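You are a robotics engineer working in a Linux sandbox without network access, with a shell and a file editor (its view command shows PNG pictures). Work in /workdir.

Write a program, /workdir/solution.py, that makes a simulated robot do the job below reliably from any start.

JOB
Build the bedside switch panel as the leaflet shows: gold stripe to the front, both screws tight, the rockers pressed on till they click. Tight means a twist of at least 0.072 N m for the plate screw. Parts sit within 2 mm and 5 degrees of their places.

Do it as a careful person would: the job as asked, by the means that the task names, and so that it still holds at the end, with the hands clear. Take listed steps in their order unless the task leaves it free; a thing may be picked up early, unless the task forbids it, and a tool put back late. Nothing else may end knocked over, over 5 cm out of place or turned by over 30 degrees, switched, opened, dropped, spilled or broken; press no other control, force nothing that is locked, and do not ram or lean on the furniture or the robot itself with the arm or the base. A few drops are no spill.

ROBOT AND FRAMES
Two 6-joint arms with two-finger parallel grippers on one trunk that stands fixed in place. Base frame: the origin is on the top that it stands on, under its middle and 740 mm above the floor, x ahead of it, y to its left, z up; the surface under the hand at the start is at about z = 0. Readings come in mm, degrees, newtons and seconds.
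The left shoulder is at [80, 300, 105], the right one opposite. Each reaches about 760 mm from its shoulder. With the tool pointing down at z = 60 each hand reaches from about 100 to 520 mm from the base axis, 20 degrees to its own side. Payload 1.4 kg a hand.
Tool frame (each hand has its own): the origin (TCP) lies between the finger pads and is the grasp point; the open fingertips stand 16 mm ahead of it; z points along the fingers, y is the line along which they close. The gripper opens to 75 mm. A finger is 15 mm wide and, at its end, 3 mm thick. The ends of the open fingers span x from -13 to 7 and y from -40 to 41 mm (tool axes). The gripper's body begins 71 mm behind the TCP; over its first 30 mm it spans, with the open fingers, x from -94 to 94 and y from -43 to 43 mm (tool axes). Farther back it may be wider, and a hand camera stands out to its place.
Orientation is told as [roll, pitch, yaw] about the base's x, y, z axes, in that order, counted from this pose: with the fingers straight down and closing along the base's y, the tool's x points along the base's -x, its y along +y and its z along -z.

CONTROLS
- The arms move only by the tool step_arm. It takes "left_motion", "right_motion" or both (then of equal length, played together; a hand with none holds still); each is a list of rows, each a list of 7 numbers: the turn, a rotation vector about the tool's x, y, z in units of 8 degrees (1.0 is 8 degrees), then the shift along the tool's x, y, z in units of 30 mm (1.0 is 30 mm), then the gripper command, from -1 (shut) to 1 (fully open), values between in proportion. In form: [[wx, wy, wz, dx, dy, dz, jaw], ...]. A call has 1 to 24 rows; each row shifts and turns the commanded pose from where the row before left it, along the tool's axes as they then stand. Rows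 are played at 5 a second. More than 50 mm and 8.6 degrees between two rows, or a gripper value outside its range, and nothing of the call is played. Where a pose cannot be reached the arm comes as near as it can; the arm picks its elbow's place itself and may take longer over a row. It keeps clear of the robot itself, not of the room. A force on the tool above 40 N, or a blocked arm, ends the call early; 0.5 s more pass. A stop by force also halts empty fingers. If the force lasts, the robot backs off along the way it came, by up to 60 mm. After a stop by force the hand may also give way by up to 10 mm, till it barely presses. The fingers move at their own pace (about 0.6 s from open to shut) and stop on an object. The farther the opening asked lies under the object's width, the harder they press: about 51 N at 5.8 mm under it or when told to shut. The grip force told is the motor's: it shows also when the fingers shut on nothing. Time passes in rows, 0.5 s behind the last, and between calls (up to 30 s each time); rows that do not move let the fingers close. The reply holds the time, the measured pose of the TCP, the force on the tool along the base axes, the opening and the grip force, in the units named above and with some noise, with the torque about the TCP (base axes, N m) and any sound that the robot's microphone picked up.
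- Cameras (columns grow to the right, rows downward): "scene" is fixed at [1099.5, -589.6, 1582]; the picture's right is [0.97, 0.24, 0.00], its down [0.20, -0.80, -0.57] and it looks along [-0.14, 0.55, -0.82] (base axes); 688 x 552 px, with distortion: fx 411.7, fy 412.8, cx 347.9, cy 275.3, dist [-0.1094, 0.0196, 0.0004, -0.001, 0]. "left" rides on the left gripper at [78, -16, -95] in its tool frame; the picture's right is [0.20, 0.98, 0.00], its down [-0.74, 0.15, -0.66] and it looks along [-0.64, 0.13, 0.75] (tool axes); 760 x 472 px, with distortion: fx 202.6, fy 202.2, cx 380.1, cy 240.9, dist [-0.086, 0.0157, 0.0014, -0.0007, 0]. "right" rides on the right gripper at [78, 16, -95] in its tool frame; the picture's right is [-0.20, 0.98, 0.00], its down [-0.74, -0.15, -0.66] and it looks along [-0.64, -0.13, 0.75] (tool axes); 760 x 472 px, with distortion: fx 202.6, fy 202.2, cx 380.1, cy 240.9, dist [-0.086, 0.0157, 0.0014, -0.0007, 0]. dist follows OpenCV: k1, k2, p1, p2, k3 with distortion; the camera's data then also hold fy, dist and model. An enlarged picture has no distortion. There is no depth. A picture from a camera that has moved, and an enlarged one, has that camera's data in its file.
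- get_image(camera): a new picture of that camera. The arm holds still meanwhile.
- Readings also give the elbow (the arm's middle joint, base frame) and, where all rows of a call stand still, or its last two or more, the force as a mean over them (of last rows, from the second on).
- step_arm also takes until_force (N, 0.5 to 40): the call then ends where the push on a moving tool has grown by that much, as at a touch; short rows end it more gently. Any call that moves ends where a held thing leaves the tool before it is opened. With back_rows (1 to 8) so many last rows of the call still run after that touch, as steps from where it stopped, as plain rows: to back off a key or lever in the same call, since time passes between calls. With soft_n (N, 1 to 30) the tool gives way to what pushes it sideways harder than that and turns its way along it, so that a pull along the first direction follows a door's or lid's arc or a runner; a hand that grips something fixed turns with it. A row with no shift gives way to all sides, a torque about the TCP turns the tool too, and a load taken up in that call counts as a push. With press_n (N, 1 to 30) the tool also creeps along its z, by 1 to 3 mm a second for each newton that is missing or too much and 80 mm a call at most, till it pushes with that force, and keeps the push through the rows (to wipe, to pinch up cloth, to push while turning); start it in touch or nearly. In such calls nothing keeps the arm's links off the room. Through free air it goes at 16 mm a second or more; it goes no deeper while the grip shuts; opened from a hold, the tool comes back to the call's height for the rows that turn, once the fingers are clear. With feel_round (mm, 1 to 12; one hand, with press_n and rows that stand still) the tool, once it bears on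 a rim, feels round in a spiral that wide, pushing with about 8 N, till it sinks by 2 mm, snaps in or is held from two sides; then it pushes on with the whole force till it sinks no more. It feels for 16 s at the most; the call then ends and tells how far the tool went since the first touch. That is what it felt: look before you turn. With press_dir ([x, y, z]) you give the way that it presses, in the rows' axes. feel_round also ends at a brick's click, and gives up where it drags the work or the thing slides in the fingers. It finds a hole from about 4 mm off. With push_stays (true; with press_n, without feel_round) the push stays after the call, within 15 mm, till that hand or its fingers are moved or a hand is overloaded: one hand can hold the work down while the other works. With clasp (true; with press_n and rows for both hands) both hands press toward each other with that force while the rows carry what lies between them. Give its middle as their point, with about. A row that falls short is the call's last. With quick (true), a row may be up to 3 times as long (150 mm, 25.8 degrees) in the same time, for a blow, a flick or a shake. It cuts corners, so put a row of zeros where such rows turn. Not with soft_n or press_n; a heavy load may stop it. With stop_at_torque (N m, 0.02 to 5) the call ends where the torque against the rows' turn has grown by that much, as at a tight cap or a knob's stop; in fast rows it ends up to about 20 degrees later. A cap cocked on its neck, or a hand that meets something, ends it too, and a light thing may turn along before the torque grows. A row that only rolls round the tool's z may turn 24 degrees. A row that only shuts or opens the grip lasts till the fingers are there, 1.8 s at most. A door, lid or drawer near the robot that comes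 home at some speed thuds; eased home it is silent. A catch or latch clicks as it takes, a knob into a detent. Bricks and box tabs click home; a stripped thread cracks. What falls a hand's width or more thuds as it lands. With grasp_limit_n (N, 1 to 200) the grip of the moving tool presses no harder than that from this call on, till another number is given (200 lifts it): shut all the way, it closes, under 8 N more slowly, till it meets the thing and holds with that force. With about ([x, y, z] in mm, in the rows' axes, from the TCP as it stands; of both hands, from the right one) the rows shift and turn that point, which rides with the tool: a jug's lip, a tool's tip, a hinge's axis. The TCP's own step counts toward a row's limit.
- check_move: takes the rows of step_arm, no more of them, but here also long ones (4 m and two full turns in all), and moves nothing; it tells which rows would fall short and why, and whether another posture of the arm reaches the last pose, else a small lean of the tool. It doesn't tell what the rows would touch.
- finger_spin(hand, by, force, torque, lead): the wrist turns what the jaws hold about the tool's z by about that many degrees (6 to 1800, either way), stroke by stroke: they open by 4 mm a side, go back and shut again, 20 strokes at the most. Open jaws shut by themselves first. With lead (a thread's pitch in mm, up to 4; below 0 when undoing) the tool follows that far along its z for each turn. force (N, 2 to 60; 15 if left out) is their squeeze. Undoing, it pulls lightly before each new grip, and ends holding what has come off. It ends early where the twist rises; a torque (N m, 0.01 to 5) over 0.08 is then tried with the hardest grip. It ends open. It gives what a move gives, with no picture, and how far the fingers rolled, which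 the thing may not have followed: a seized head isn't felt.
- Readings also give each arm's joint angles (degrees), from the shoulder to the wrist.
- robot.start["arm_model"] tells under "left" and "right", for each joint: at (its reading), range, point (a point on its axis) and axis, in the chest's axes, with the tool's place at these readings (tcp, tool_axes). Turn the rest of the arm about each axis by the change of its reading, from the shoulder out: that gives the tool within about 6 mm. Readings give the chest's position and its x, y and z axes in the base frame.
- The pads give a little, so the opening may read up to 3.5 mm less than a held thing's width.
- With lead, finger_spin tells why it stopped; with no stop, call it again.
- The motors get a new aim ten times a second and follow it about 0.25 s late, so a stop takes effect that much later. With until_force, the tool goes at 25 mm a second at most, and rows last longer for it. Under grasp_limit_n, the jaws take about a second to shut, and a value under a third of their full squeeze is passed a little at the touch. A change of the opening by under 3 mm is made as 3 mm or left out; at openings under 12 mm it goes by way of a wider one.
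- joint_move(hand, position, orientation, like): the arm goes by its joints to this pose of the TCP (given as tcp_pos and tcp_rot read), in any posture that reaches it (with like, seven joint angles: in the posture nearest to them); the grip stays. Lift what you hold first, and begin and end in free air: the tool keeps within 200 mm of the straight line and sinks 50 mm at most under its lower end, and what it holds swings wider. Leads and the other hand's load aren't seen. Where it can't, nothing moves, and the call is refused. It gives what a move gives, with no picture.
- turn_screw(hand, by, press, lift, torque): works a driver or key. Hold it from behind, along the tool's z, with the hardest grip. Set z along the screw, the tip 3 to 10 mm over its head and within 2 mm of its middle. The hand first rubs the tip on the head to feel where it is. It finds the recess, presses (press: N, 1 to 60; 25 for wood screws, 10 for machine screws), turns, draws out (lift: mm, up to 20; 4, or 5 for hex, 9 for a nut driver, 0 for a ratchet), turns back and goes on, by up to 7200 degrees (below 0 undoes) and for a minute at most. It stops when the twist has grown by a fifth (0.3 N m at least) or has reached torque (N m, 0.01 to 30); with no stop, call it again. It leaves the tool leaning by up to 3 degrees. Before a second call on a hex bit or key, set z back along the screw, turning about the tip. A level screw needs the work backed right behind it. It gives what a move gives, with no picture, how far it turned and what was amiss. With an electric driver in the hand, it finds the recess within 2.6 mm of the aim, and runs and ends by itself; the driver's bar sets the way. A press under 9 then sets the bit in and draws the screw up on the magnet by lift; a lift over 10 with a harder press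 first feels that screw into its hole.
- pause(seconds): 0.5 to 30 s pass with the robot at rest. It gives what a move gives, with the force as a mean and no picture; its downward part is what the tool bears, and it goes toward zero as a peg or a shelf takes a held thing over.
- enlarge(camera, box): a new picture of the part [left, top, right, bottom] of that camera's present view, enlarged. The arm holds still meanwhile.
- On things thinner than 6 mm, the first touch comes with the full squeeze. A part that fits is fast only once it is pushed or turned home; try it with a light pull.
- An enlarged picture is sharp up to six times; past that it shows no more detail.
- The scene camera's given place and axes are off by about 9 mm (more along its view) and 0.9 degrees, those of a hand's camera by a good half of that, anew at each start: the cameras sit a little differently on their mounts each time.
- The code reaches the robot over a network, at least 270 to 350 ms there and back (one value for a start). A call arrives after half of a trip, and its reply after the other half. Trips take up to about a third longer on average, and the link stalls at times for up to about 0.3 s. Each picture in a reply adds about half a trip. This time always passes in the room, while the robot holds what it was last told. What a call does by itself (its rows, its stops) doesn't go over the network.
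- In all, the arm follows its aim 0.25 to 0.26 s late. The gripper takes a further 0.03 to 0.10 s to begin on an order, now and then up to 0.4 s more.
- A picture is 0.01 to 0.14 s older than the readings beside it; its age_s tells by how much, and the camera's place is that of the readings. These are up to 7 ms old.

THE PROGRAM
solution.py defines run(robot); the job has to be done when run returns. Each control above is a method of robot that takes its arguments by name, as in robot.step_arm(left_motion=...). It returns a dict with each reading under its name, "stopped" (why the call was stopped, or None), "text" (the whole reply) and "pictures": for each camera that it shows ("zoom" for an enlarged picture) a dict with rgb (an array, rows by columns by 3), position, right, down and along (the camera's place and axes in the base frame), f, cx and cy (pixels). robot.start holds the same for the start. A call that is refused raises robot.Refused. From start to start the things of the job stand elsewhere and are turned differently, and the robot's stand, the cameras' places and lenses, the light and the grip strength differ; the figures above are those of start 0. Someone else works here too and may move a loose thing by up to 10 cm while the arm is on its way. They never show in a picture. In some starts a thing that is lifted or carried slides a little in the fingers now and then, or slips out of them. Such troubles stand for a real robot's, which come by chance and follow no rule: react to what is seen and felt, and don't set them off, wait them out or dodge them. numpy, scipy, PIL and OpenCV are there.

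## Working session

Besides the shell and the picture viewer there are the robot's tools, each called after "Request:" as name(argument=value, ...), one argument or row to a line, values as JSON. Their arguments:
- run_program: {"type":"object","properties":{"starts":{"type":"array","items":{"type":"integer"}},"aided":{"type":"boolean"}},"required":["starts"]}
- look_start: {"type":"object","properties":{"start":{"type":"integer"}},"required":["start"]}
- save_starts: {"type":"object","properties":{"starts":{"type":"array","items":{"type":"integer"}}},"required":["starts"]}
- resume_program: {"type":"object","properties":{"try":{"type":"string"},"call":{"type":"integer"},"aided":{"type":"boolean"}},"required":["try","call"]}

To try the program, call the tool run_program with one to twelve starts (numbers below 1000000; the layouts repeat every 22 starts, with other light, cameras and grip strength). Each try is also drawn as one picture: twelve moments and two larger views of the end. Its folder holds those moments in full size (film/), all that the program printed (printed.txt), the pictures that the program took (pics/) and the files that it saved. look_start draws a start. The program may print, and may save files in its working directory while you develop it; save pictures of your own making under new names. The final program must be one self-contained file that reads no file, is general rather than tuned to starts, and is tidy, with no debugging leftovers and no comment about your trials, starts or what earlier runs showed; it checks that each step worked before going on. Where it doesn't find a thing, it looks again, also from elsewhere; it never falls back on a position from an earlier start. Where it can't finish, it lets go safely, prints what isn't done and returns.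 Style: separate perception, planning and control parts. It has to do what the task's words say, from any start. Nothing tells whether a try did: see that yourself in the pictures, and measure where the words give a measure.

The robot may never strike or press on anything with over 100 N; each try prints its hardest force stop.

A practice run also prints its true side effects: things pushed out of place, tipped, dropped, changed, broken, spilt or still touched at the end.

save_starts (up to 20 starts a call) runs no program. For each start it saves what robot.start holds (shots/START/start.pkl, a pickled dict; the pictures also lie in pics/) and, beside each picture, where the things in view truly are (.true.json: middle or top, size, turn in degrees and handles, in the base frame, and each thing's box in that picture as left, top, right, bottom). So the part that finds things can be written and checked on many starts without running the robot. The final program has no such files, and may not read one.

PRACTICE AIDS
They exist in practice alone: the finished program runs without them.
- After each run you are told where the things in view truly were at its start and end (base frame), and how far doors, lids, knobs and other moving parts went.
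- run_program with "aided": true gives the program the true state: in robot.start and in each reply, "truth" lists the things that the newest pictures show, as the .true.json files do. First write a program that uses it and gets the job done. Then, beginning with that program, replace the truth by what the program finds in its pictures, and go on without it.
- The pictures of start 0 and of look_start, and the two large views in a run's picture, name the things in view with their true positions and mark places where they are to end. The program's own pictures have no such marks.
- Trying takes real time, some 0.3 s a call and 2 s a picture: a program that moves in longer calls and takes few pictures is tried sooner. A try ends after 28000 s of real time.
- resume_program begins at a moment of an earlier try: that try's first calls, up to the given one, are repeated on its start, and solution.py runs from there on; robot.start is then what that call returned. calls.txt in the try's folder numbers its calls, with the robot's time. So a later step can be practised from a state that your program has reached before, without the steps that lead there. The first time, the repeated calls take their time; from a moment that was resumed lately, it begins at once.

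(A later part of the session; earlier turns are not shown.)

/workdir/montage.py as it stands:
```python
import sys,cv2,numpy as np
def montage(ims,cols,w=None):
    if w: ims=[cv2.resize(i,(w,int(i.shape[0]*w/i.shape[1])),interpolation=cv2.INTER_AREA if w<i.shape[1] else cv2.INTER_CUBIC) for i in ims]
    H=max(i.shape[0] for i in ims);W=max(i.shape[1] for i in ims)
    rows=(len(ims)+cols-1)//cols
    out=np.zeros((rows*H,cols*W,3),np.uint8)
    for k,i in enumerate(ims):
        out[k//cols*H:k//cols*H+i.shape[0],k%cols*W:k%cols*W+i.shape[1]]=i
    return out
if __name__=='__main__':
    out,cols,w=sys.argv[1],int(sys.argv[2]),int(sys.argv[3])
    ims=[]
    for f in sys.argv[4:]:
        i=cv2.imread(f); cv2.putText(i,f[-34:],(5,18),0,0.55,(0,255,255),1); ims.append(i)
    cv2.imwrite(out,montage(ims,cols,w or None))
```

```bash
cd /workdir && cat src/geom.py
```

```text
import time

import cv2
import numpy as np
from scipy import ndimage
from scipy.optimize import least_squares
from scipy.spatial import ConvexHull
from scipy.spatial.transform import Rotation

# ======================================================================================
# Geometry and kinematics (mm and degrees; poses are 4 x 4 matrices)
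# ======================================================================================

DOWN = np.diag([-1.0, 1.0, -1.0])
X, Y, Z = np.eye(3)


def unit(v):
    return v / (np.linalg.norm(v, axis=-1, keepdims=True) + 1e-12)


def dot(a, b):
    return np.einsum("...i,...i->...", a, b)


def rot(axis, degrees):
    """Rotation matrix about a coordinate axis ('x', 'y' or 'z')."""
    c, s = np.cos(np.radians(degrees)), np.sin(np.radians(degrees))
    i, j = {"x": (1, 2), "y": (2, 0), "z": (0, 1)}[axis]
    R = np.eye(3)
    R[i, i], R[i, j], R[j, i], R[j, j] = c, -s, s, c
    return R


def from_rotvec(degrees):
    return cv2.Rodrigues(np.radians(np.asarray(degrees, float)))[0]


def rotvec(R):
    return np.degrees(Rotation.from_matrix(R[:3, :3]).as_rotvec())


def pose(p=(0, 0, 0), R=None):
    T = np.eye(4)
    T[:3, 3] = p
    if R is not None:
        T[:3, :3] = R
    return T


def flat_pose(x, y, z, yaw):
    return pose((x, y, z), rot("z", yaw))


def inv(T):
    return pose(-T[:3, :3].T @ T[:3, 3], T[:3, :3].T)


def apply(T, points):
    return np.asarray(points, float) @ T[:3, :3].T + T[:3, 3]


def shifted(T, d):
    return pose(T[:3, 3] + d, T[:3, :3])


def yaw_of(T):
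    return np.degrees(np.arctan2(T[1, 0] - T[0, 1], T[0, 0] + T[1, 1]))


def tilt_of(T):
    return np.degrees(np.arccos(np.clip(abs(T[2, 2]), 0, 1)))


def wrap(degrees, period=360.0):
    return (degrees + period / 2) % period - period / 2


def twist(T):
    """Shift and rotation vector of a pose, as six numbers."""
    return np.r_[T[:3, 3], rotvec(T)]


def from_twist(v):
    return pose(v[:3], from_rotvec(v[3:]))


def blend(A, B, t):
    """The pose at fraction t of the straight way from A to B."""
    turn = rotvec(A[:3, :3].T @ B[:3, :3])
    return pose(A[:3, 3] + t * (B[:3, 3] - A[:3, 3]), A[:3, :3] @ from_rotvec(t * turn))


def reading_pose(position, angles):
    return pose(position, rot("z", angles[2]) @ rot("y", angles[1]) @ rot("x", angles[0]) @ DOWN)


def reading_angles(T):
    return Rotation.from_matrix(T[:3, :3] @ DOWN).as_euler("xyz", degrees=True)


class Kinematics:
    """One arm: base turn, shoulder, elbow, wrist pitch, wrist swing and tool roll."""

    LOW = np.array([-148.0, -88.0, 2.0, -88.0, 2.0, -118.0])
    HIGH = np.array([173.0, 118.0, 175.0, 88.0, 178.0, 118.0])
    MASSES = np.array([0.0, 1.5, 1.0, 0.35, 0.0, 0.7])
    SHOULDER = (20.0, 105.0)
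    UPPER, FORE, WRIST, HAND, OFFSET = 264.0, (245.0, 60.0), 74.0, 166.3, 44.0

    def __init__(self, side):
        self.sign = 1.0 if side == "left" else -1.0
        self.base = np.array([60.0, 300.0 * self.sign, 0.0])

    def frames(self, q):
        """Point and axis of each joint, and the tool's pose."""
        s = self.sign
        R1 = rot("z", -s * q[0])
        R2 = R1 @ rot("y", q[1])
        R3 = R2 @ rot("y", q[2] - 90)
        R4 = R3 @ rot("y", q[3] - 90)
        R5 = R4 @ rot("x", s * (q[4] - 90))
        R6 = R5 @ rot("z", s * q[5])
        p2 = self.base + R1 @ [self.SHOULDER[0], 0, self.SHOULDER[1]]
        p3 = p2 + R2[:, 2] * self.UPPER
        p4 = p3 + R3 @ [self.FORE[0], 0, self.FORE[1]]
        p5 = p4 - R4[:, 2] * self.WRIST
        tcp = p5 + R6 @ [-self.OFFSET, 0, -self.HAND]
        points = np.array([self.base, p2, p3, p4, p5, p5])
        axes = np.array([-s * R1[:, 2], R1[:, 1], R1[:, 1], R1[:, 1], s * R4[:, 0], s * R5[:, 2]])
        return points, axes, pose(tcp, R6 @ DOWN)

    def forward(self, q):
        return self.frames(q)[2]

    def gravity(self, q):
        """Rough torque of the links' weight on each joint, in N m."""
        points, axes, tool = self.frames(q)
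        centres = np.array([points[1], (points[1] + 2 * points[2]) / 3, (points[2] + 2 * points[3]) / 3,
                            points[4], points[4], apply(tool, (-38, 0, -100))])
        pulls = np.cumsum((self.MASSES[:, None] * centres)[::-1], 0)[::-1] - np.cumsum(self.MASSES[::-1])[::-1, None] * points
        return dot(np.cross(pulls, (0, 0, -0.00981)), axes)

    def inverse(self, T):
        """Joint angles (elbow up) and the reach left over in mm, negative when out of reach."""
        s = self.sign
        x, z = T[:3, 0], T[:3, 2]
        p5 = T[:3, 3] - self.OFFSET * x - self.HAND * z - self.base
        heading = np.arctan2(p5[1], p5[0])
        out = np.array([np.cos(heading), np.sin(heading), 0.0])
        side = np.array([-out[1], out[0], 0.0])
        lean = np.arctan2(z @ out, -z[2])
        swing = np.arcsin(np.clip(z @ side, -1, 1))
        axis5 = np.cos(lean) * out + [0, 0, np.sin(lean)]
        roll = np.arctan2(np.cross(axis5, -x) @ -z, axis5 @ -x)
        r = p5 @ out - self.WRIST * np.sin(lean) - self.SHOULDER[0]
        h = p5[2] + self.WRIST * np.cos(lean) - self.SHOULDER[1]
        fore, span = np.hypot(*self.FORE), np.hypot(r, h)
        bend = np.arccos(np.clip((span ** 2 - self.UPPER ** 2 - fore ** 2) / (2 * self.UPPER * fore), -1, 1))
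        q2 = np.arctan2(r, h) - np.arctan2(fore * np.sin(bend), self.UPPER + fore * np.cos(bend))
        q3 = bend + np.arctan2(self.FORE[1], self.FORE[0])
        q = np.degrees([-s * heading, q2, q3, np.pi - lean - q2 - q3, np.pi / 2 + s * swing, s * roll])
        return q, self.UPPER + fore - span

    def margin(self, T):
        """Room left at this pose, in degrees, to the nearest joint limit or the stretched elbow."""
        q, spare = self.inverse(T)
        return min((q - self.LOW).min(), (self.HIGH - q).min(), (spare - 8.0) * 0.7)
```

```bash
cd /workdir && cat src/vision.py
```

```text
# ======================================================================================
# Perception: pictures, edge models and fitting
# ======================================================================================


class Picture:
    """A picture with its lens. `told` is the camera's pose as read, `pose` as best known."""

    def __init__(self, data):
        self.rgb = np.ascontiguousarray(data["rgb"])
        self.size = np.array(self.rgb.shape[1::-1])
        self.focal = np.array([data["f"], data.get("fy", data["f"])], float)
        self.centre = np.array([data["cx"], data["cy"]], float)
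        self.dist = np.array(data.get("dist", np.zeros(5)), float)
        u, _, vt = np.linalg.svd(np.array([data["right"], data["down"], data["along"]], float).T)
        self.told = pose(data["position"], u @ vt)
        self.pose = self.told
        self.hidden_by = []
        self.smooth = cv2.GaussianBlur(self.rgb.astype(np.float32), (0, 0), 0.7)
        self._maps = {}

    def project(self, points):
        """Pixels of base-frame points; far outside the picture for points behind the lens."""
        c = (np.asarray(points, float) - self.pose[:3, 3]) @ self.pose[:3, :3]
        depth = np.maximum(c[..., 2], 1e-3)
        x, y = c[..., 0] / depth, c[..., 1] / depth
        if self.dist.any():
            k1, k2, p1, p2, _ = self.dist
            r2 = np.minimum(x * x + y * y, 12.0)
            gain = 1 + r2 * (k1 + k2 * r2)
            x, y = x * gain + 2 * p1 * x * y + p2 * (r2 + 2 * x * x), y * gain + p1 * (r2 + 2 * y * y) + 2 * p2 * x * y
        return np.clip(np.stack([x, y], -1) * self.focal + self.centre, -2e4, 2e4)

    def rays(self, uv):
        """Base-frame directions through these pixels."""
        K = np.array([[self.focal[0], 0, self.centre[0]], [0, self.focal[1], self.centre[1]], [0, 0, 1]])
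        stop = (cv2.TERM_CRITERIA_COUNT, 30, 0)
        xy = cv2.undistortPointsIter(np.asarray(uv, float).reshape(-1, 1, 2), K, self.dist, None, None, stop)[:, 0]
        return unit(np.c_[xy, np.ones(len(xy))] @ self.pose[:3, :3].T)

    def on_level(self, uv, z):
        d = self.rays(uv)
        return self.pose[:3, 3] + d * ((z - self.pose[2, 3]) / np.minimum(d[:, 2:], -1e-3))

    def inside(self, uv, rim=3):
        return ((uv >= rim) & (uv <= self.size - 1 - rim)).all(-1)

    def read(self, uv):
        """Colours at an array of pixels."""
        flat = np.asarray(uv, np.float32).reshape(-1, 2)
        rows = np.resize(flat, (-(-len(flat) // 1024), 1024, 2))
        values = cv2.remap(self.smooth, rows, None, cv2.INTER_LINEAR, borderMode=cv2.BORDER_REPLICATE)
        return values.reshape(-1, 3)[:len(flat)].reshape(np.shape(uv)[:-1] + (3,))

    def clear(self, points, others=()):
        """Which points lie in the picture with nothing known in front of them."""
        ok = self.inside(self.project(points))
        for shape, T in list(self.hidden_by) + list(others):
            back = inv(T)
            ok[ok] = ~shape.hides(apply(back, points[ok]), apply(back, self.pose[:3, 3]))
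        return ok

    def edge_maps(self, spread):
        """Edge strength (0 to 1) for each of 12 directions, widened by `spread` pixels."""
        if spread not in self._maps:
            shrink = max(1, spread // 2)
            img = cv2.resize(self.smooth, None, fx=1 / shrink, fy=1 / shrink, interpolation=cv2.INTER_AREA)
            gx, gy = (cv2.Sobel(img, cv2.CV_32F, i, 1 - i, scale=0.125) for i in (1, 0))
            xx, xy, yy = (cv2.blur(dot(a, b), (3, 3)) for a, b in ((gx, gx), (gx, gy), (gy, gy)))
            level = cv2.blur(img.mean(2), (5, 5)) + 25.0
            reach = max(1, round(spread / shrink))
            maps = []
            for a in np.arange(12) * np.pi / 12:
                c, s = np.cos(a), np.sin(a)
                across = np.sqrt(np.maximum(c * c * xx + 2 * c * s * xy + s * s * yy, 0))
                along = np.sqrt(np.maximum(s * s * xx - 2 * c * s * xy + c * c * yy, 0))
                g = (np.maximum(across - 1.8 * along, 0) / level).astype(np.float32)
                g = cv2.dilate(g / (g + 0.06), np.ones((2 * reach - 1,) * 2, np.uint8))
                maps.append(np.pad(cv2.GaussianBlur(g, (0, 0), 0.6 * reach), 1))
            self._maps[spread] = shrink, np.array(maps)
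        return self._maps[spread]


class Shape:
    """A thing's edges and the convex solids that hide what lies behind them."""

    def __init__(self):
        self.edges = np.zeros((0, 14))
        self.solids = []
        self.corners = np.zeros((0, 3))

    def line(self, a, b, n1, n2=None, fillet=0.0, weight=1.0):
        """An edge between faces with these normals; a painted line has only one."""
        row = np.r_[a, b, n1, n1 if n2 is None else n2, fillet, weight]
        self.edges = np.vstack([self.edges, row])
        return self

    def solid(self, points):
        points = np.asarray(points, float)
        planes = np.unique(ConvexHull(points).equations.round(5), axis=0)
        self.solids.append(planes)
        self.corners = np.vstack([self.corners, points])
        return self

    def cuboid(self, xs, ys, zs):
        return self.solid([[x, y, z] for x in xs for y in ys for z in zs])

    def rim(self, xs, ys, z, face=Z, out=1, fillet=0.0, weight=1.0, gap=0.5):
        """A level rectangle of edges: out is 1 round a block, -1 round an opening, 0 for paint."""
        for side, y in zip((-1, 1), ys):
            self.line((xs[0] + gap, y, z), (xs[1] - gap, y, z), face, side * out * Y if out else None, fillet, weight)
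        for side, x in zip((-1, 1), xs):
            self.line((x, ys[0] + gap, z), (x, ys[1] - gap, z), face, side * out * X if out else None, fillet, weight)
        return self

    def block(self, xs, ys, zs, fillet=0.0, corner=None, weight=1.0, foot=0.3, filled=True):
        corner = fillet if corner is None else corner
        self.rim(xs, ys, zs[1], Z, 1, fillet, weight, corner + 0.5)
        if foot:
            self.rim(xs, ys, zs[0], -Z, 1, 0.0, weight * foot, corner + 0.5)
        if zs[1] - zs[0] > 2 * fillet + 3:
            for i, x in zip((-1, 1), xs):
                for j, y in zip((-1, 1), ys):
                    self.line((x, y, zs[0] + 0.5), (x, y, zs[1] - fillet - 0.5), i * X, j * Y, corner, weight)
        return self.cuboid(xs, ys, zs) if filled else self

    def circle(self, centre, radius, face=Z, out=0, fillet=0.0, weight=1.0, count=16):
        for a in np.arange(count) * 2 * np.pi / count:
            radial, along = np.array([np.cos(a), np.sin(a), 0]), np.array([-np.sin(a), np.cos(a), 0])
            middle, half = centre + radius * radial, along * radius * np.pi / count * 0.7
            self.line(middle - half, middle + half, face, out * radial if out else None, fillet, weight)
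        return self

    def rod(self, x, y, zs, radius, weight=1.0):
        """An upright cylinder, seen by its two outlines."""
        for a, b in (zs, zs[::-1]):
            self.line((x, y, a), (x, y, b), np.zeros(3), None, radius, weight)
        ring = [(x + radius * np.cos(a), y + radius * np.sin(a)) for a in np.arange(8) * np.pi / 4]
        return self.solid([(*p, z) for p in ring for z in zs])

    def add(self, other, T=np.eye(4), weight=1.0):
        """Join another shape, standing at pose T in this one's frame."""
        e, R = other.edges, T[:3, :3]
        if weight:
            moved = np.c_[apply(T, e[:, 0:3]), apply(T, e[:, 3:6]), e[:, 6:9] @ R.T, e[:, 9:12] @ R.T,
                          e[:, 12], e[:, 13] * weight]
            self.edges = np.vstack([self.edges, moved])
        for planes in other.solids:
            normals = planes[:, :3] @ R.T
            self.solids.append(np.c_[normals, planes[:, 3] - normals @ T[:3, 3]])
        self.corners = np.vstack([self.corners, apply(T, other.corners)])
        return self

    def hides(self, points, eye, slack=0.12):
        """Whether the way from each point to the eye leads through a solid."""
        hidden = np.zeros(len(points), bool)
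        for planes in self.solids:
            start = points @ planes[:, :3].T + planes[:, 3] + slack
            rate = (eye - points) @ planes[:, :3].T
            t = -start / np.where(np.abs(rate) < 1e-9, 1e-9, rate)
            enter = np.where(rate < 0, t, 0).max(1, initial=0)
            leave = np.where(rate >= 0, t, 1).min(1, initial=1)
            hidden |= enter < leave
        return hidden

    def outline(self, index, fraction, eye):
        """Points, directions and weights of edge samples as they show from the eye."""
        e = self.edges[index]
        n1, n2, fillet = e[:, 6:9], e[:, 9:12], e[:, 12:13]
        along = unit(e[:, 3:6] - e[:, 0:3])
        points = e[:, 0:3] + fraction[:, None] * (e[:, 3:6] - e[:, 0:3])
        view = unit(eye - points)
        f1, f2 = dot(n1, view), dot(n2, view)
        is_rod, is_paint = ~n1.any(1), dot(n1, n2) > 0.99
        crease = (np.minimum(f1, f2) > 0) & ~is_paint
        sideways = unit(np.cross(along, view))
        sideways *= np.where(is_rod | (dot(sideways, n1 + n2) > 0), 1, -1)[:, None]
        bulge = np.where(crease[:, None], unit(n1 + n2), sideways)
        points = points + fillet * (bulge - (n1 + n2))
        weight = e[:, 13] * (is_rod | (np.maximum(f1, f2) > 0.08)) * np.where(crease & (fillet[:, 0] > 0.4), 0.25, 1)
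        return points, along, weight, points + fillet * (n1 + n2 + is_rod[:, None] * 0.1 * bulge) * 0.6

    def samples(self, T, pic, step, others=()):
        """Edge samples about `step` pixels apart that the picture shows of this shape at pose T."""
        a, b = self.edges[:, 0:3], self.edges[:, 3:6]
        distance = np.linalg.norm(apply(T, (a + b) / 2) - pic.pose[:3, 3], axis=1)
        length = np.linalg.norm(b - a, axis=1) * pic.focal[0] / np.maximum(distance, 60)
        count = np.clip(np.round(length / step), 1, 200).astype(int)
        index = np.repeat(np.arange(len(a)), count)
        fraction = (np.arange(len(index)) - np.repeat(np.cumsum(count) - count, count) + 0.5) / count[index]
        eye = apply(inv(T), pic.pose[:3, 3])
        _, _, weight, outer = self.outline(index, fraction, eye)
        ok = weight > 0
        ok[ok] = pic.clear(apply(T, outer[ok]), others)
        ok[ok] = ~self.hides(outer[ok], eye)
        return index[ok], fraction[ok], np.minimum(length / step, 1)[index[ok]]


class Trace:
    """The visible edge samples of a shape in one picture."""

    def __init__(self, shape, T, pic, step=6.0, others=()):
        self.pic = pic
        self.index, self.fraction, share = shape.samples(T, pic, step, others)
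        local, along, weight, _ = shape.outline(self.index, self.fraction, apply(inv(T), pic.pose[:3, 3]))
        self.points, self.weight = apply(T, local), weight * share
        self.uv = pic.project(self.points)
        self.slope = np.stack([pic.project(self.points + 0.1 * a) - self.uv for a in np.eye(3)], -1) * 10
        tangent = unit(np.einsum("nij,nj->ni", self.slope, along @ T[:3, :3].T))
        self.normal = np.c_[-tangent[:, 1], tangent[:, 0]]

    def motion(self, centre):
        """Pixel motion (n x 2 x 6) for shifts in mm and turns in degrees about the centre."""
        turn = np.cross((self.points - centre)[:, None, :], self.slope) * np.pi / 180
        return np.concatenate([self.slope, turn], 2)

    def peaks(self, reach, keep=4):
        """Offsets along the normals, and strengths from 0 to 1, of the picture's edges near each sample."""
        steps = np.arange(-reach - 2, reach + 3)
        line = self.uv[:, None] + steps[:, None] * self.normal[:, None]
        tangent = np.c_[self.normal[:, 1], -self.normal[:, 0]][:, None]
        colours = sum(self.pic.read(line + t * tangent) for t in (-2, -1, 0, 1, 2)) / 5
        slope = np.linalg.norm(colours[:, 2:] - colours[:, :-2], axis=2) / 2
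        level = ndimage.uniform_filter1d(colours.mean(2), 5, axis=1)[:, 2:-2] + 25.0
        before, here, after = slope[:, :-2], slope[:, 1:-1], slope[:, 2:]
        strength = np.maximum(here - 0.8, 0) / level * ((here > before) & (here >= after))
        strength *= self.pic.inside(line[:, 2:-2], 1)
        offset = steps[2:-2] + 0.5 * (before - after) / np.minimum(before - 2 * here + after, -1e-6)
        best = np.argsort(-strength, axis=1)[:, :keep]
        strength = np.take_along_axis(strength, best, 1)
        return np.take_along_axis(offset, best, 1), strength / (strength + 0.05)


class Fit:
    """A fitted pose, its covariance (shift, then turn, base axes) and the share of edges that were found."""

    def __init__(self, T, covariance, support, amount):
        self.pose, self.covariance, self.support, self.amount = T, covariance, support, amount


def nudged(T, v):
    """T shifted, and turned about its own origin, along the base axes."""
    return pose(T[:3, 3] + v[:3], from_rotvec(v[3:]) @ T[:3, :3])


def difference(T, T0):
    return np.r_[T[:3, 3] - T0[:3, 3], rotvec(T[:3, :3] @ T0[:3, :3].T)]


def refine(shape, T, pics, sigma, others=(), prior=None, widths=(4.0, 2.0, 1.0)):
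    """Pull a shape's pose onto the edges of the pictures. sigma says how far it may lie from the prior."""
    prior = T if prior is None else prior
    sigma = np.asarray(sigma, float)
    stiffness = np.diag(sigma ** -2.0) if sigma.ndim == 1 else np.linalg.inv(sigma)
    normal, support, amount = stiffness, 0.0, 0.0
    for width in widths:
        traces = [t for t in (Trace(shape, T, p, 6.0, others) for p in pics) if len(t.uv)]
        if not traces:
            break
        offsets, strengths = map(np.vstack, zip(*(t.peaks(int(2.5 * width) + 1) for t in traces)))
        J = np.vstack([np.einsum("ni,nij->nj", t.normal, t.motion(T[:3, 3])) for t in traces])
        weight = np.concatenate([t.weight for t in traces])
        away, v = difference(T, prior), np.zeros(6)
        for w in np.linspace(width, 0.65 * width, 6):
            misfit = offsets - (J @ v)[:, None]
            belief = strengths * np.exp(-0.5 * (misfit / w) ** 2)
            belief /= belief.sum(1, keepdims=True) + 0.3
            trust = weight * belief.sum(1) / (3.0 * w * w)
            target = (belief * offsets).sum(1) / (belief.sum(1) + 1e-9)
            normal = J.T @ (J * trust[:, None]) + stiffness
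            v = np.linalg.solve(normal, J.T @ (trust * target) - stiffness @ away)
        T = nudged(T, v)
        hit = (strengths * np.exp(-0.5 * ((offsets - (J @ v)[:, None]) / 1.2) ** 2)).max(1)
        support, amount = weight @ hit / weight.sum(), weight.sum()
    return Fit(T, np.linalg.inv(normal), support, amount)


def lattice(**ranges):
    """All combinations of offsets; each of x, y, z, roll, pitch, yaw is given as (reach, step)."""
    axes = []
    for name in ("x", "y", "z", "roll", "pitch", "yaw"):
        reach, step = ranges.get(name, (0, 1))
        n = int(np.ceil(reach / step - 1e-6))
        axes.append(np.arange(-n, n + 1) * step)
    return np.stack(np.meshgrid(*axes, indexing="ij"), -1).reshape(-1, 6)


def score_offsets(shape, T, pics, offsets, blur, others=(), most=260):
    """How well the shape's edges meet the pictures' edges, for each small offset from T; blur in mm."""
    total, amount = np.zeros(len(offsets)), 1e-6
    for pic in pics:
        trace = Trace(shape, T, pic, 8.0, others)
        if len(trace.uv) < 4:
            continue
        pick = np.linspace(0, len(trace.uv) - 1, min(most, len(trace.uv))).astype(int)
        scale = np.median(np.linalg.norm(trace.slope, axis=(1, 2))) / np.sqrt(2)
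        shrink, maps = pic.edge_maps(int(np.clip(round(blur * scale), 1, 10)))
        motion = (trace.motion(T[:3, 3])[pick] / shrink).astype(np.float32)
        uv = ((trace.uv[pick] + 0.5) / shrink + 1).astype(np.float32)
        turn = np.round(np.arctan2(trace.normal[pick, 1], trace.normal[pick, 0]) * 12 / np.pi).astype(int) % 12
        weight = trace.weight[pick] * len(trace.uv) / len(pick)
        for i in range(0, len(offsets), 4000):
            chunk = offsets[i:i + 4000].astype(np.float32)
            u = np.clip(uv[:, 0] + chunk @ motion[:, 0].T, 0, maps.shape[2] - 1).astype(int)
            v = np.clip(uv[:, 1] + chunk @ motion[:, 1].T, 0, maps.shape[1] - 1).astype(int)
            total[i:i + 4000] += maps[turn, v, u] @ weight
        amount += weight.sum()
    return total / amount


def best_apart(offsets, scores, count, apart):
    """Indices of the best-scoring offsets that lie at least `apart` (six numbers) from one another."""
    scores, chosen = scores.copy(), []
    while len(chosen) < count and np.isfinite(scores.max()):
        chosen.append(int(scores.argmax()))
        scores[(np.abs(offsets - offsets[chosen[-1]]) <= apart).all(1)] = -np.inf
    return chosen


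def locate(shape, T, pics, offsets, blur, sigma, others=(), tries=3):
    """Search the offsets round T, refine the best few and return the best fit."""
    scores = score_offsets(shape, T, pics, offsets, blur, others)
    apart = np.r_[[1.6 * blur] * 3, [4.0] * 3]
    fits = [refine(shape, nudged(T, offsets[i]), pics, sigma, others, prior=T)
            for i in best_apart(offsets, scores, tries, apart)]
    return max(fits, key=lambda fit: fit.support)
```

```bash
cd /workdir && cat src/calib.py src/devlog.py dev.py vis.py tmp/base0.py
```

```text
class Calibration:
    """What one arm's readings leave out: joint offsets, give and play, the seat of the base and of the camera."""

    # Rows: offsets (deg), give (deg per N m), play with the motor's push, play with gravity, base, camera.
    MEAN = np.array([[0, 0, 0, 0, 0, 0], [0, 0.05, 0.04, 0.35, 0.3, 0.02], [-0.18, -0.06, -0.01, -0.03, -0.07, -0.07],
                     [0, 0, 0, 0.15, 0.12, 0.08], [0, 0, -1, 0, -0.8, 0], [0, 0, 0, 0, 0, 0]], float)
    SPREAD = np.array([[0.5, 0.6, 0.6, 3.0, 1.5, 2.0], [0.01, 0.02, 0.03, 0.12, 0.15, 0.1], [0.03] * 6,
                       [0.01, 0.01, 0.01, 0.15, 0.06, 0.05], [12, 5, 4, 0.2, 0.35, 0.05], [4, 4, 4, 0.6, 0.6, 0.6]])
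    JITTER = np.array([0.07, 0.03, 0.03, 0.07, 0.05, 0.05])

    def __init__(self, kinematics, mount):
        self.kinematics, self.mount = kinematics, mount
        self.values = self.MEAN.copy()
        self.covariance = np.diag(self.SPREAD.ravel() ** 2)

    def terms(self, q, lag):
        load = self.kinematics.gravity(q)
        return np.array([np.ones(6), load, np.tanh(lag / 0.2), np.tanh(load / 0.05)])

    def error(self, q, lag):
        """True joint angles less the read ones; lag is how far the command leads each joint."""
        return (self.terms(q, lag) * self.values[:4]).sum(0)

    @property
    def seat(self):
        foot = pose(self.kinematics.base)
        return foot @ from_twist(self.values[4]) @ inv(foot)

    @property
    def lens(self):
        """The camera's pose in the tool's frame."""
        return self.mount @ from_twist(self.values[5])

    def tool(self, q, lag=np.zeros(6)):
        return self.seat @ self.kinematics.forward(q + self.error(q, lag))

    def joints(self, T):
        """The joint readings that put the tool truly at T."""
        q = self.kinematics.inverse(inv(self.seat) @ T)[0]
        return q - self.error(q - self.values[0], np.zeros(6))

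    def slopes(self, q, lag, point):
        """How a point that rides with the camera moves and turns with each of the 36 values."""
        terms, seat = self.terms(q, lag), self.seat
        pivots, axes, tool = self.kinematics.frames(q + (terms * self.values[:4]).sum(0))
        camera = seat @ tool @ self.lens
        joints = turning(apply(seat, pivots), axes @ seat[:3, :3].T, point)
        return np.hstack([joints * t for t in terms] + [moving(pose(self.kinematics.base), point), moving(camera, point)])

    def doubt(self, q, lag, point):
        """Covariance of the pose of a thing at this point, as the camera would see it."""
        J = self.slopes(q, lag, point)
        return J @ self.covariance @ J.T + (J[:, :6] * self.JITTER ** 2) @ J[:, :6].T


def turning(pivots, axes, point):
    """Shift and turn (6 x n) at a point for one degree about each axis."""
    return np.hstack([np.cross(axes, point - pivots) * np.pi / 180, axes]).T


def moving(T, point):
    """Shift and turn (6 x 6) at a point for a millimetre along, and a degree about, each axis of T."""
    return np.hstack([np.vstack([T[:3, :3], np.zeros((3, 3))]), turning(T[:3, 3], T[:3, :3].T, point)])


class Survey:
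    """Adjusts an arm's calibration, and the places of the things it has seen, to all of its sightings."""

    FLOOR = np.diag([0.2, 0.2, 0.2, 0.06, 0.06, 0.04]) ** 2
    LEVEL = np.array([300.0, 300.0, 0.15, 0.05, 0.05, 100.0])

    def __init__(self, calibration):
        self.calibration = calibration
        self.places, self.firsts, self.sightings, self.grips = {}, {}, [], []

    def add(self, key, level, shot, fit):
        """A thing that lies flat at this level, and has not moved since it got this key, was fitted in a shot."""
        if key not in self.places:
            self.places[key] = self.firsts[key] = flat_pose(*fit.pose[:2, 3], level, yaw_of(fit.pose))
        self.sightings.append((key, shot.q, shot.lag, inv(shot.camera) @ fit.pose, fit.covariance))

    def add_fingers(self, lens, fit):
        """The fingers were fitted in the tool's frame, with the camera taken to sit at `lens`."""
        self.grips.append((inv(lens) @ fit.pose, fit.covariance + np.diag([0.3, 0.15, 0.3, 0.15, 0.3, 0.2]) ** 2))

    def adjust(self, rounds=3):
        c, keys = self.calibration, list(self.places)
        size = 36 + 6 * len(keys)
        for _ in range(rounds):
            weights = np.r_[c.SPREAD.ravel(), np.tile(self.LEVEL, len(keys))] ** -2.0
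            away = np.concatenate([(c.values - c.MEAN).ravel()] + [difference(self.places[k], self.firsts[k]) for k in keys])
            normal, pull = np.diag(weights), -weights * away
            for columns, J, misfit, covariance in self.equations(keys):
                W = np.linalg.inv(covariance)
                W /= max(1.0, np.sqrt(misfit @ W @ misfit / 16.0))
                normal[np.ix_(columns, columns)] += J.T @ W @ J
                pull[columns] -= J.T @ W @ misfit
            covariance = np.linalg.solve(normal, np.eye(size))
            step = covariance @ pull
            c.values, c.covariance = c.values + step[:36].reshape(6, 6), covariance[:36, :36]
            for i, key in enumerate(keys):
                self.places[key] = nudged(self.places[key], step[36 + 6 * i:42 + 6 * i])

    def equations(self, keys):
        c = self.calibration
        home = np.array([0.0, 25.0, 76.0, 79.0, 90.0, 0.0])
        at = c.tool(home)[:3, 3]
        yield np.arange(30), c.slopes(home, np.zeros(6), at)[:3, :30], at - c.kinematics.forward(home)[:3, 3], 9.0 * np.eye(3)
        for seen, covariance in self.grips:
            yield np.arange(30, 36), moving(c.lens, np.zeros(3)), twist(c.lens @ seen), covariance
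        for key, q, lag, seen, covariance in self.sightings:
            T = c.tool(q, lag) @ c.lens @ seen
            J = c.slopes(q, lag, T[:3, 3])
            columns = np.r_[:36, 36 + 6 * keys.index(key) + np.arange(6)]
            noise = 4 * covariance + self.FLOOR + (J[:, :6] * c.JITTER ** 2) @ J[:, :6].T
            yield columns, np.hstack([J, -np.eye(6)]), difference(T, self.places[key]), noise

import pickle as _pickle, os as _os
class Rec:
    """dev: wraps the robot and records all replies"""
    def __init__(self, robot):
        self._r = robot; self.start = robot.start; self.Refused = robot.Refused; self.n = 0
        self._f = open('rec.pkl', 'wb'); self._save('start', {}, robot.start)
    def _save(self, name, kw, r):
        d = dict(r)
        if d.get('pictures'):
            d['pictures'] = {c: {k: (cv2.imencode('.png', v, [cv2.IMWRITE_PNG_COMPRESSION, 1])[1] if k == 'rgb' else v) for k, v in p.items()} for c, p in d['pictures'].items()}
        _pickle.dump((self.n, name, kw, d, time.time()), self._f); self._f.flush()
    def note(self, what, **kw):
        _pickle.dump((self.n, 'note:' + what, kw, {}, time.time()), self._f); self._f.flush()
    def __getattr__(self, name):
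        def call(**kw):
            self.n += 1
            r = getattr(self._r, name)(**kw)
            self._save(name, kw, r)
            return r
        return call
import pickle,glob,cv2,numpy as np,os
np.set_printoptions(precision=2,suppress=True,linewidth=190)
def load(path,pics=False):
    if os.path.isdir(path): path=glob.glob(path+'/**/rec.pkl',recursive=True)[0]
    out=[]
    with open(path,'rb') as f:
        while True:
            try: out.append(pickle.load(f))
            except (EOFError,pickle.UnpicklingError): break
    return out
def pic(p):
    p=dict(p)
    if p['rgb'].ndim<3: p['rgb']=cv2.imdecode(p['rgb'],cv2.IMREAD_COLOR)
    return p
def save(name,rgb): cv2.imwrite(name,rgb[...,::-1])
from dev import *
from montage import montage
def draw(pic,items,scale=1,gamma=0.7):
    im=(255*(pic.rgb[...,::-1]/255.)**gamma).astype(np.uint8)
    im=cv2.resize(im,None,fx=scale,fy=scale,interpolation=cv2.INTER_CUBIC) if scale!=1 else np.ascontiguousarray(im)
    for k,it in enumerate(items):
        t=it if not isinstance(it,tuple) else TRACE(it[0],it[1],pic,5.0,it[2] if len(it)>2 else ())
        col=[(0,255,0),(255,0,255),(0,255,255),(255,255,0),(0,0,255)][k%5]
        for u in t.uv: cv2.circle(im,tuple(np.round(((u+.5)*scale-.5)*16).astype(int)),14,col,-1,cv2.LINE_AA,4)
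    return im

def project(p,X):
    R=np.array([p['right'],p['down'],p['along']]); c=(np.asarray(X,float).reshape(-1,3)-p['position'])@R.T
    x,y=c[:,0]/c[:,2],c[:,1]/c[:,2]
    if 'dist' in p:
        k1,k2,p1,p2,k3=p['dist'];r2=x*x+y*y;g=1+k1*r2+k2*r2*r2
        x,y=x*g+2*p1*x*y+p2*(r2+2*x*x),y*g+p1*(r2+2*y*y)+2*p2*x*y
    return np.c_[p['f']*x+p['cx'],p.get('fy',p['f'])*y+p['cy']]
def tool(p,yaw=0,lean=0,swing=0):
    return pose(p,rot('z',yaw)@rot('y',-lean)@rot('x',swing)@DOWN)
class A0:
    def __init__(s,robot,side):
        s.r=robot;s.side=side;s.k=Kinematics(side);s.last=robot.start;s.jaw=1
        s.cmd=s.read()
        s.cam0=robot.start['pictures'][side]
        p=s.cam0
        s.mount=inv(s.read())@pose(p['position'],np.array([p['right'],p['down'],p['along']]).T)
    def read(s): return reading_pose(s.last[s.side+'_tcp_pos'],s.last[s.side+'_tcp_rot'])
    def sync(s,T):
        s.last=s.r.joint_move(hand=s.side,position=T[:3,3].tolist(),orientation=reading_angles(T).tolist());s.cmd=T
    def rows(s,poses,jaw=None,**kw):
        if jaw is not None: s.jaw=jaw
        rows=[]
        for T in poses:
            v=twist(inv(s.cmd)@T);s.cmd=T
            rows.append([*(v[3:]/8),*(v[:3]/30),s.jaw])
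        for i in range(0,len(rows),24):
            s.last=s.r.step_arm(**{s.side+'_motion':[[float(x) for x in r] for r in rows[i:i+24]]},**kw)
            if s.last['stopped']: print('stopped',s.last['stopped']);break
        return s.last
    def line(s,T,step=25,turn=6,**kw):
        v=twist(inv(s.cmd)@T);n=int(max(np.linalg.norm(v[:3])/step,np.linalg.norm(v[3:])/turn))+1
        return s.rows([blend(s.cmd,T,(i+1)/n) for i in range(n)]+[T],**kw)
    def wide(s):
        return s.r.get_image(camera=s.side)['pictures'][s.side]
    def zoom(s,X,pad=4,cam=None):
        if cam is None:
            C=s.read()@s.mount;p=dict(s.cam0,position=C[:3,3],right=C[:3,0],down=C[:3,1],along=C[:3,2])
        else: p=s.r.start['pictures'][cam]
        uv=project(p,X);h,w=p['rgb'].shape[:2]
        lo=np.clip(uv.min(0)-pad,0,[w-20,h-20]);hi=np.clip(uv.max(0)+pad,lo+20,[w,h])
        return s.r.enlarge(camera=cam or s.side,box=[int(v) for v in (*lo,*hi)])['pictures']['zoom']
def corners(c,size,yaw=0):
    return apply(flat_pose(*c,yaw),np.array([[i,j,k] for i in(-.5,.5) for j in(-.5,.5) for k in(-.5,.5)])*size)
```

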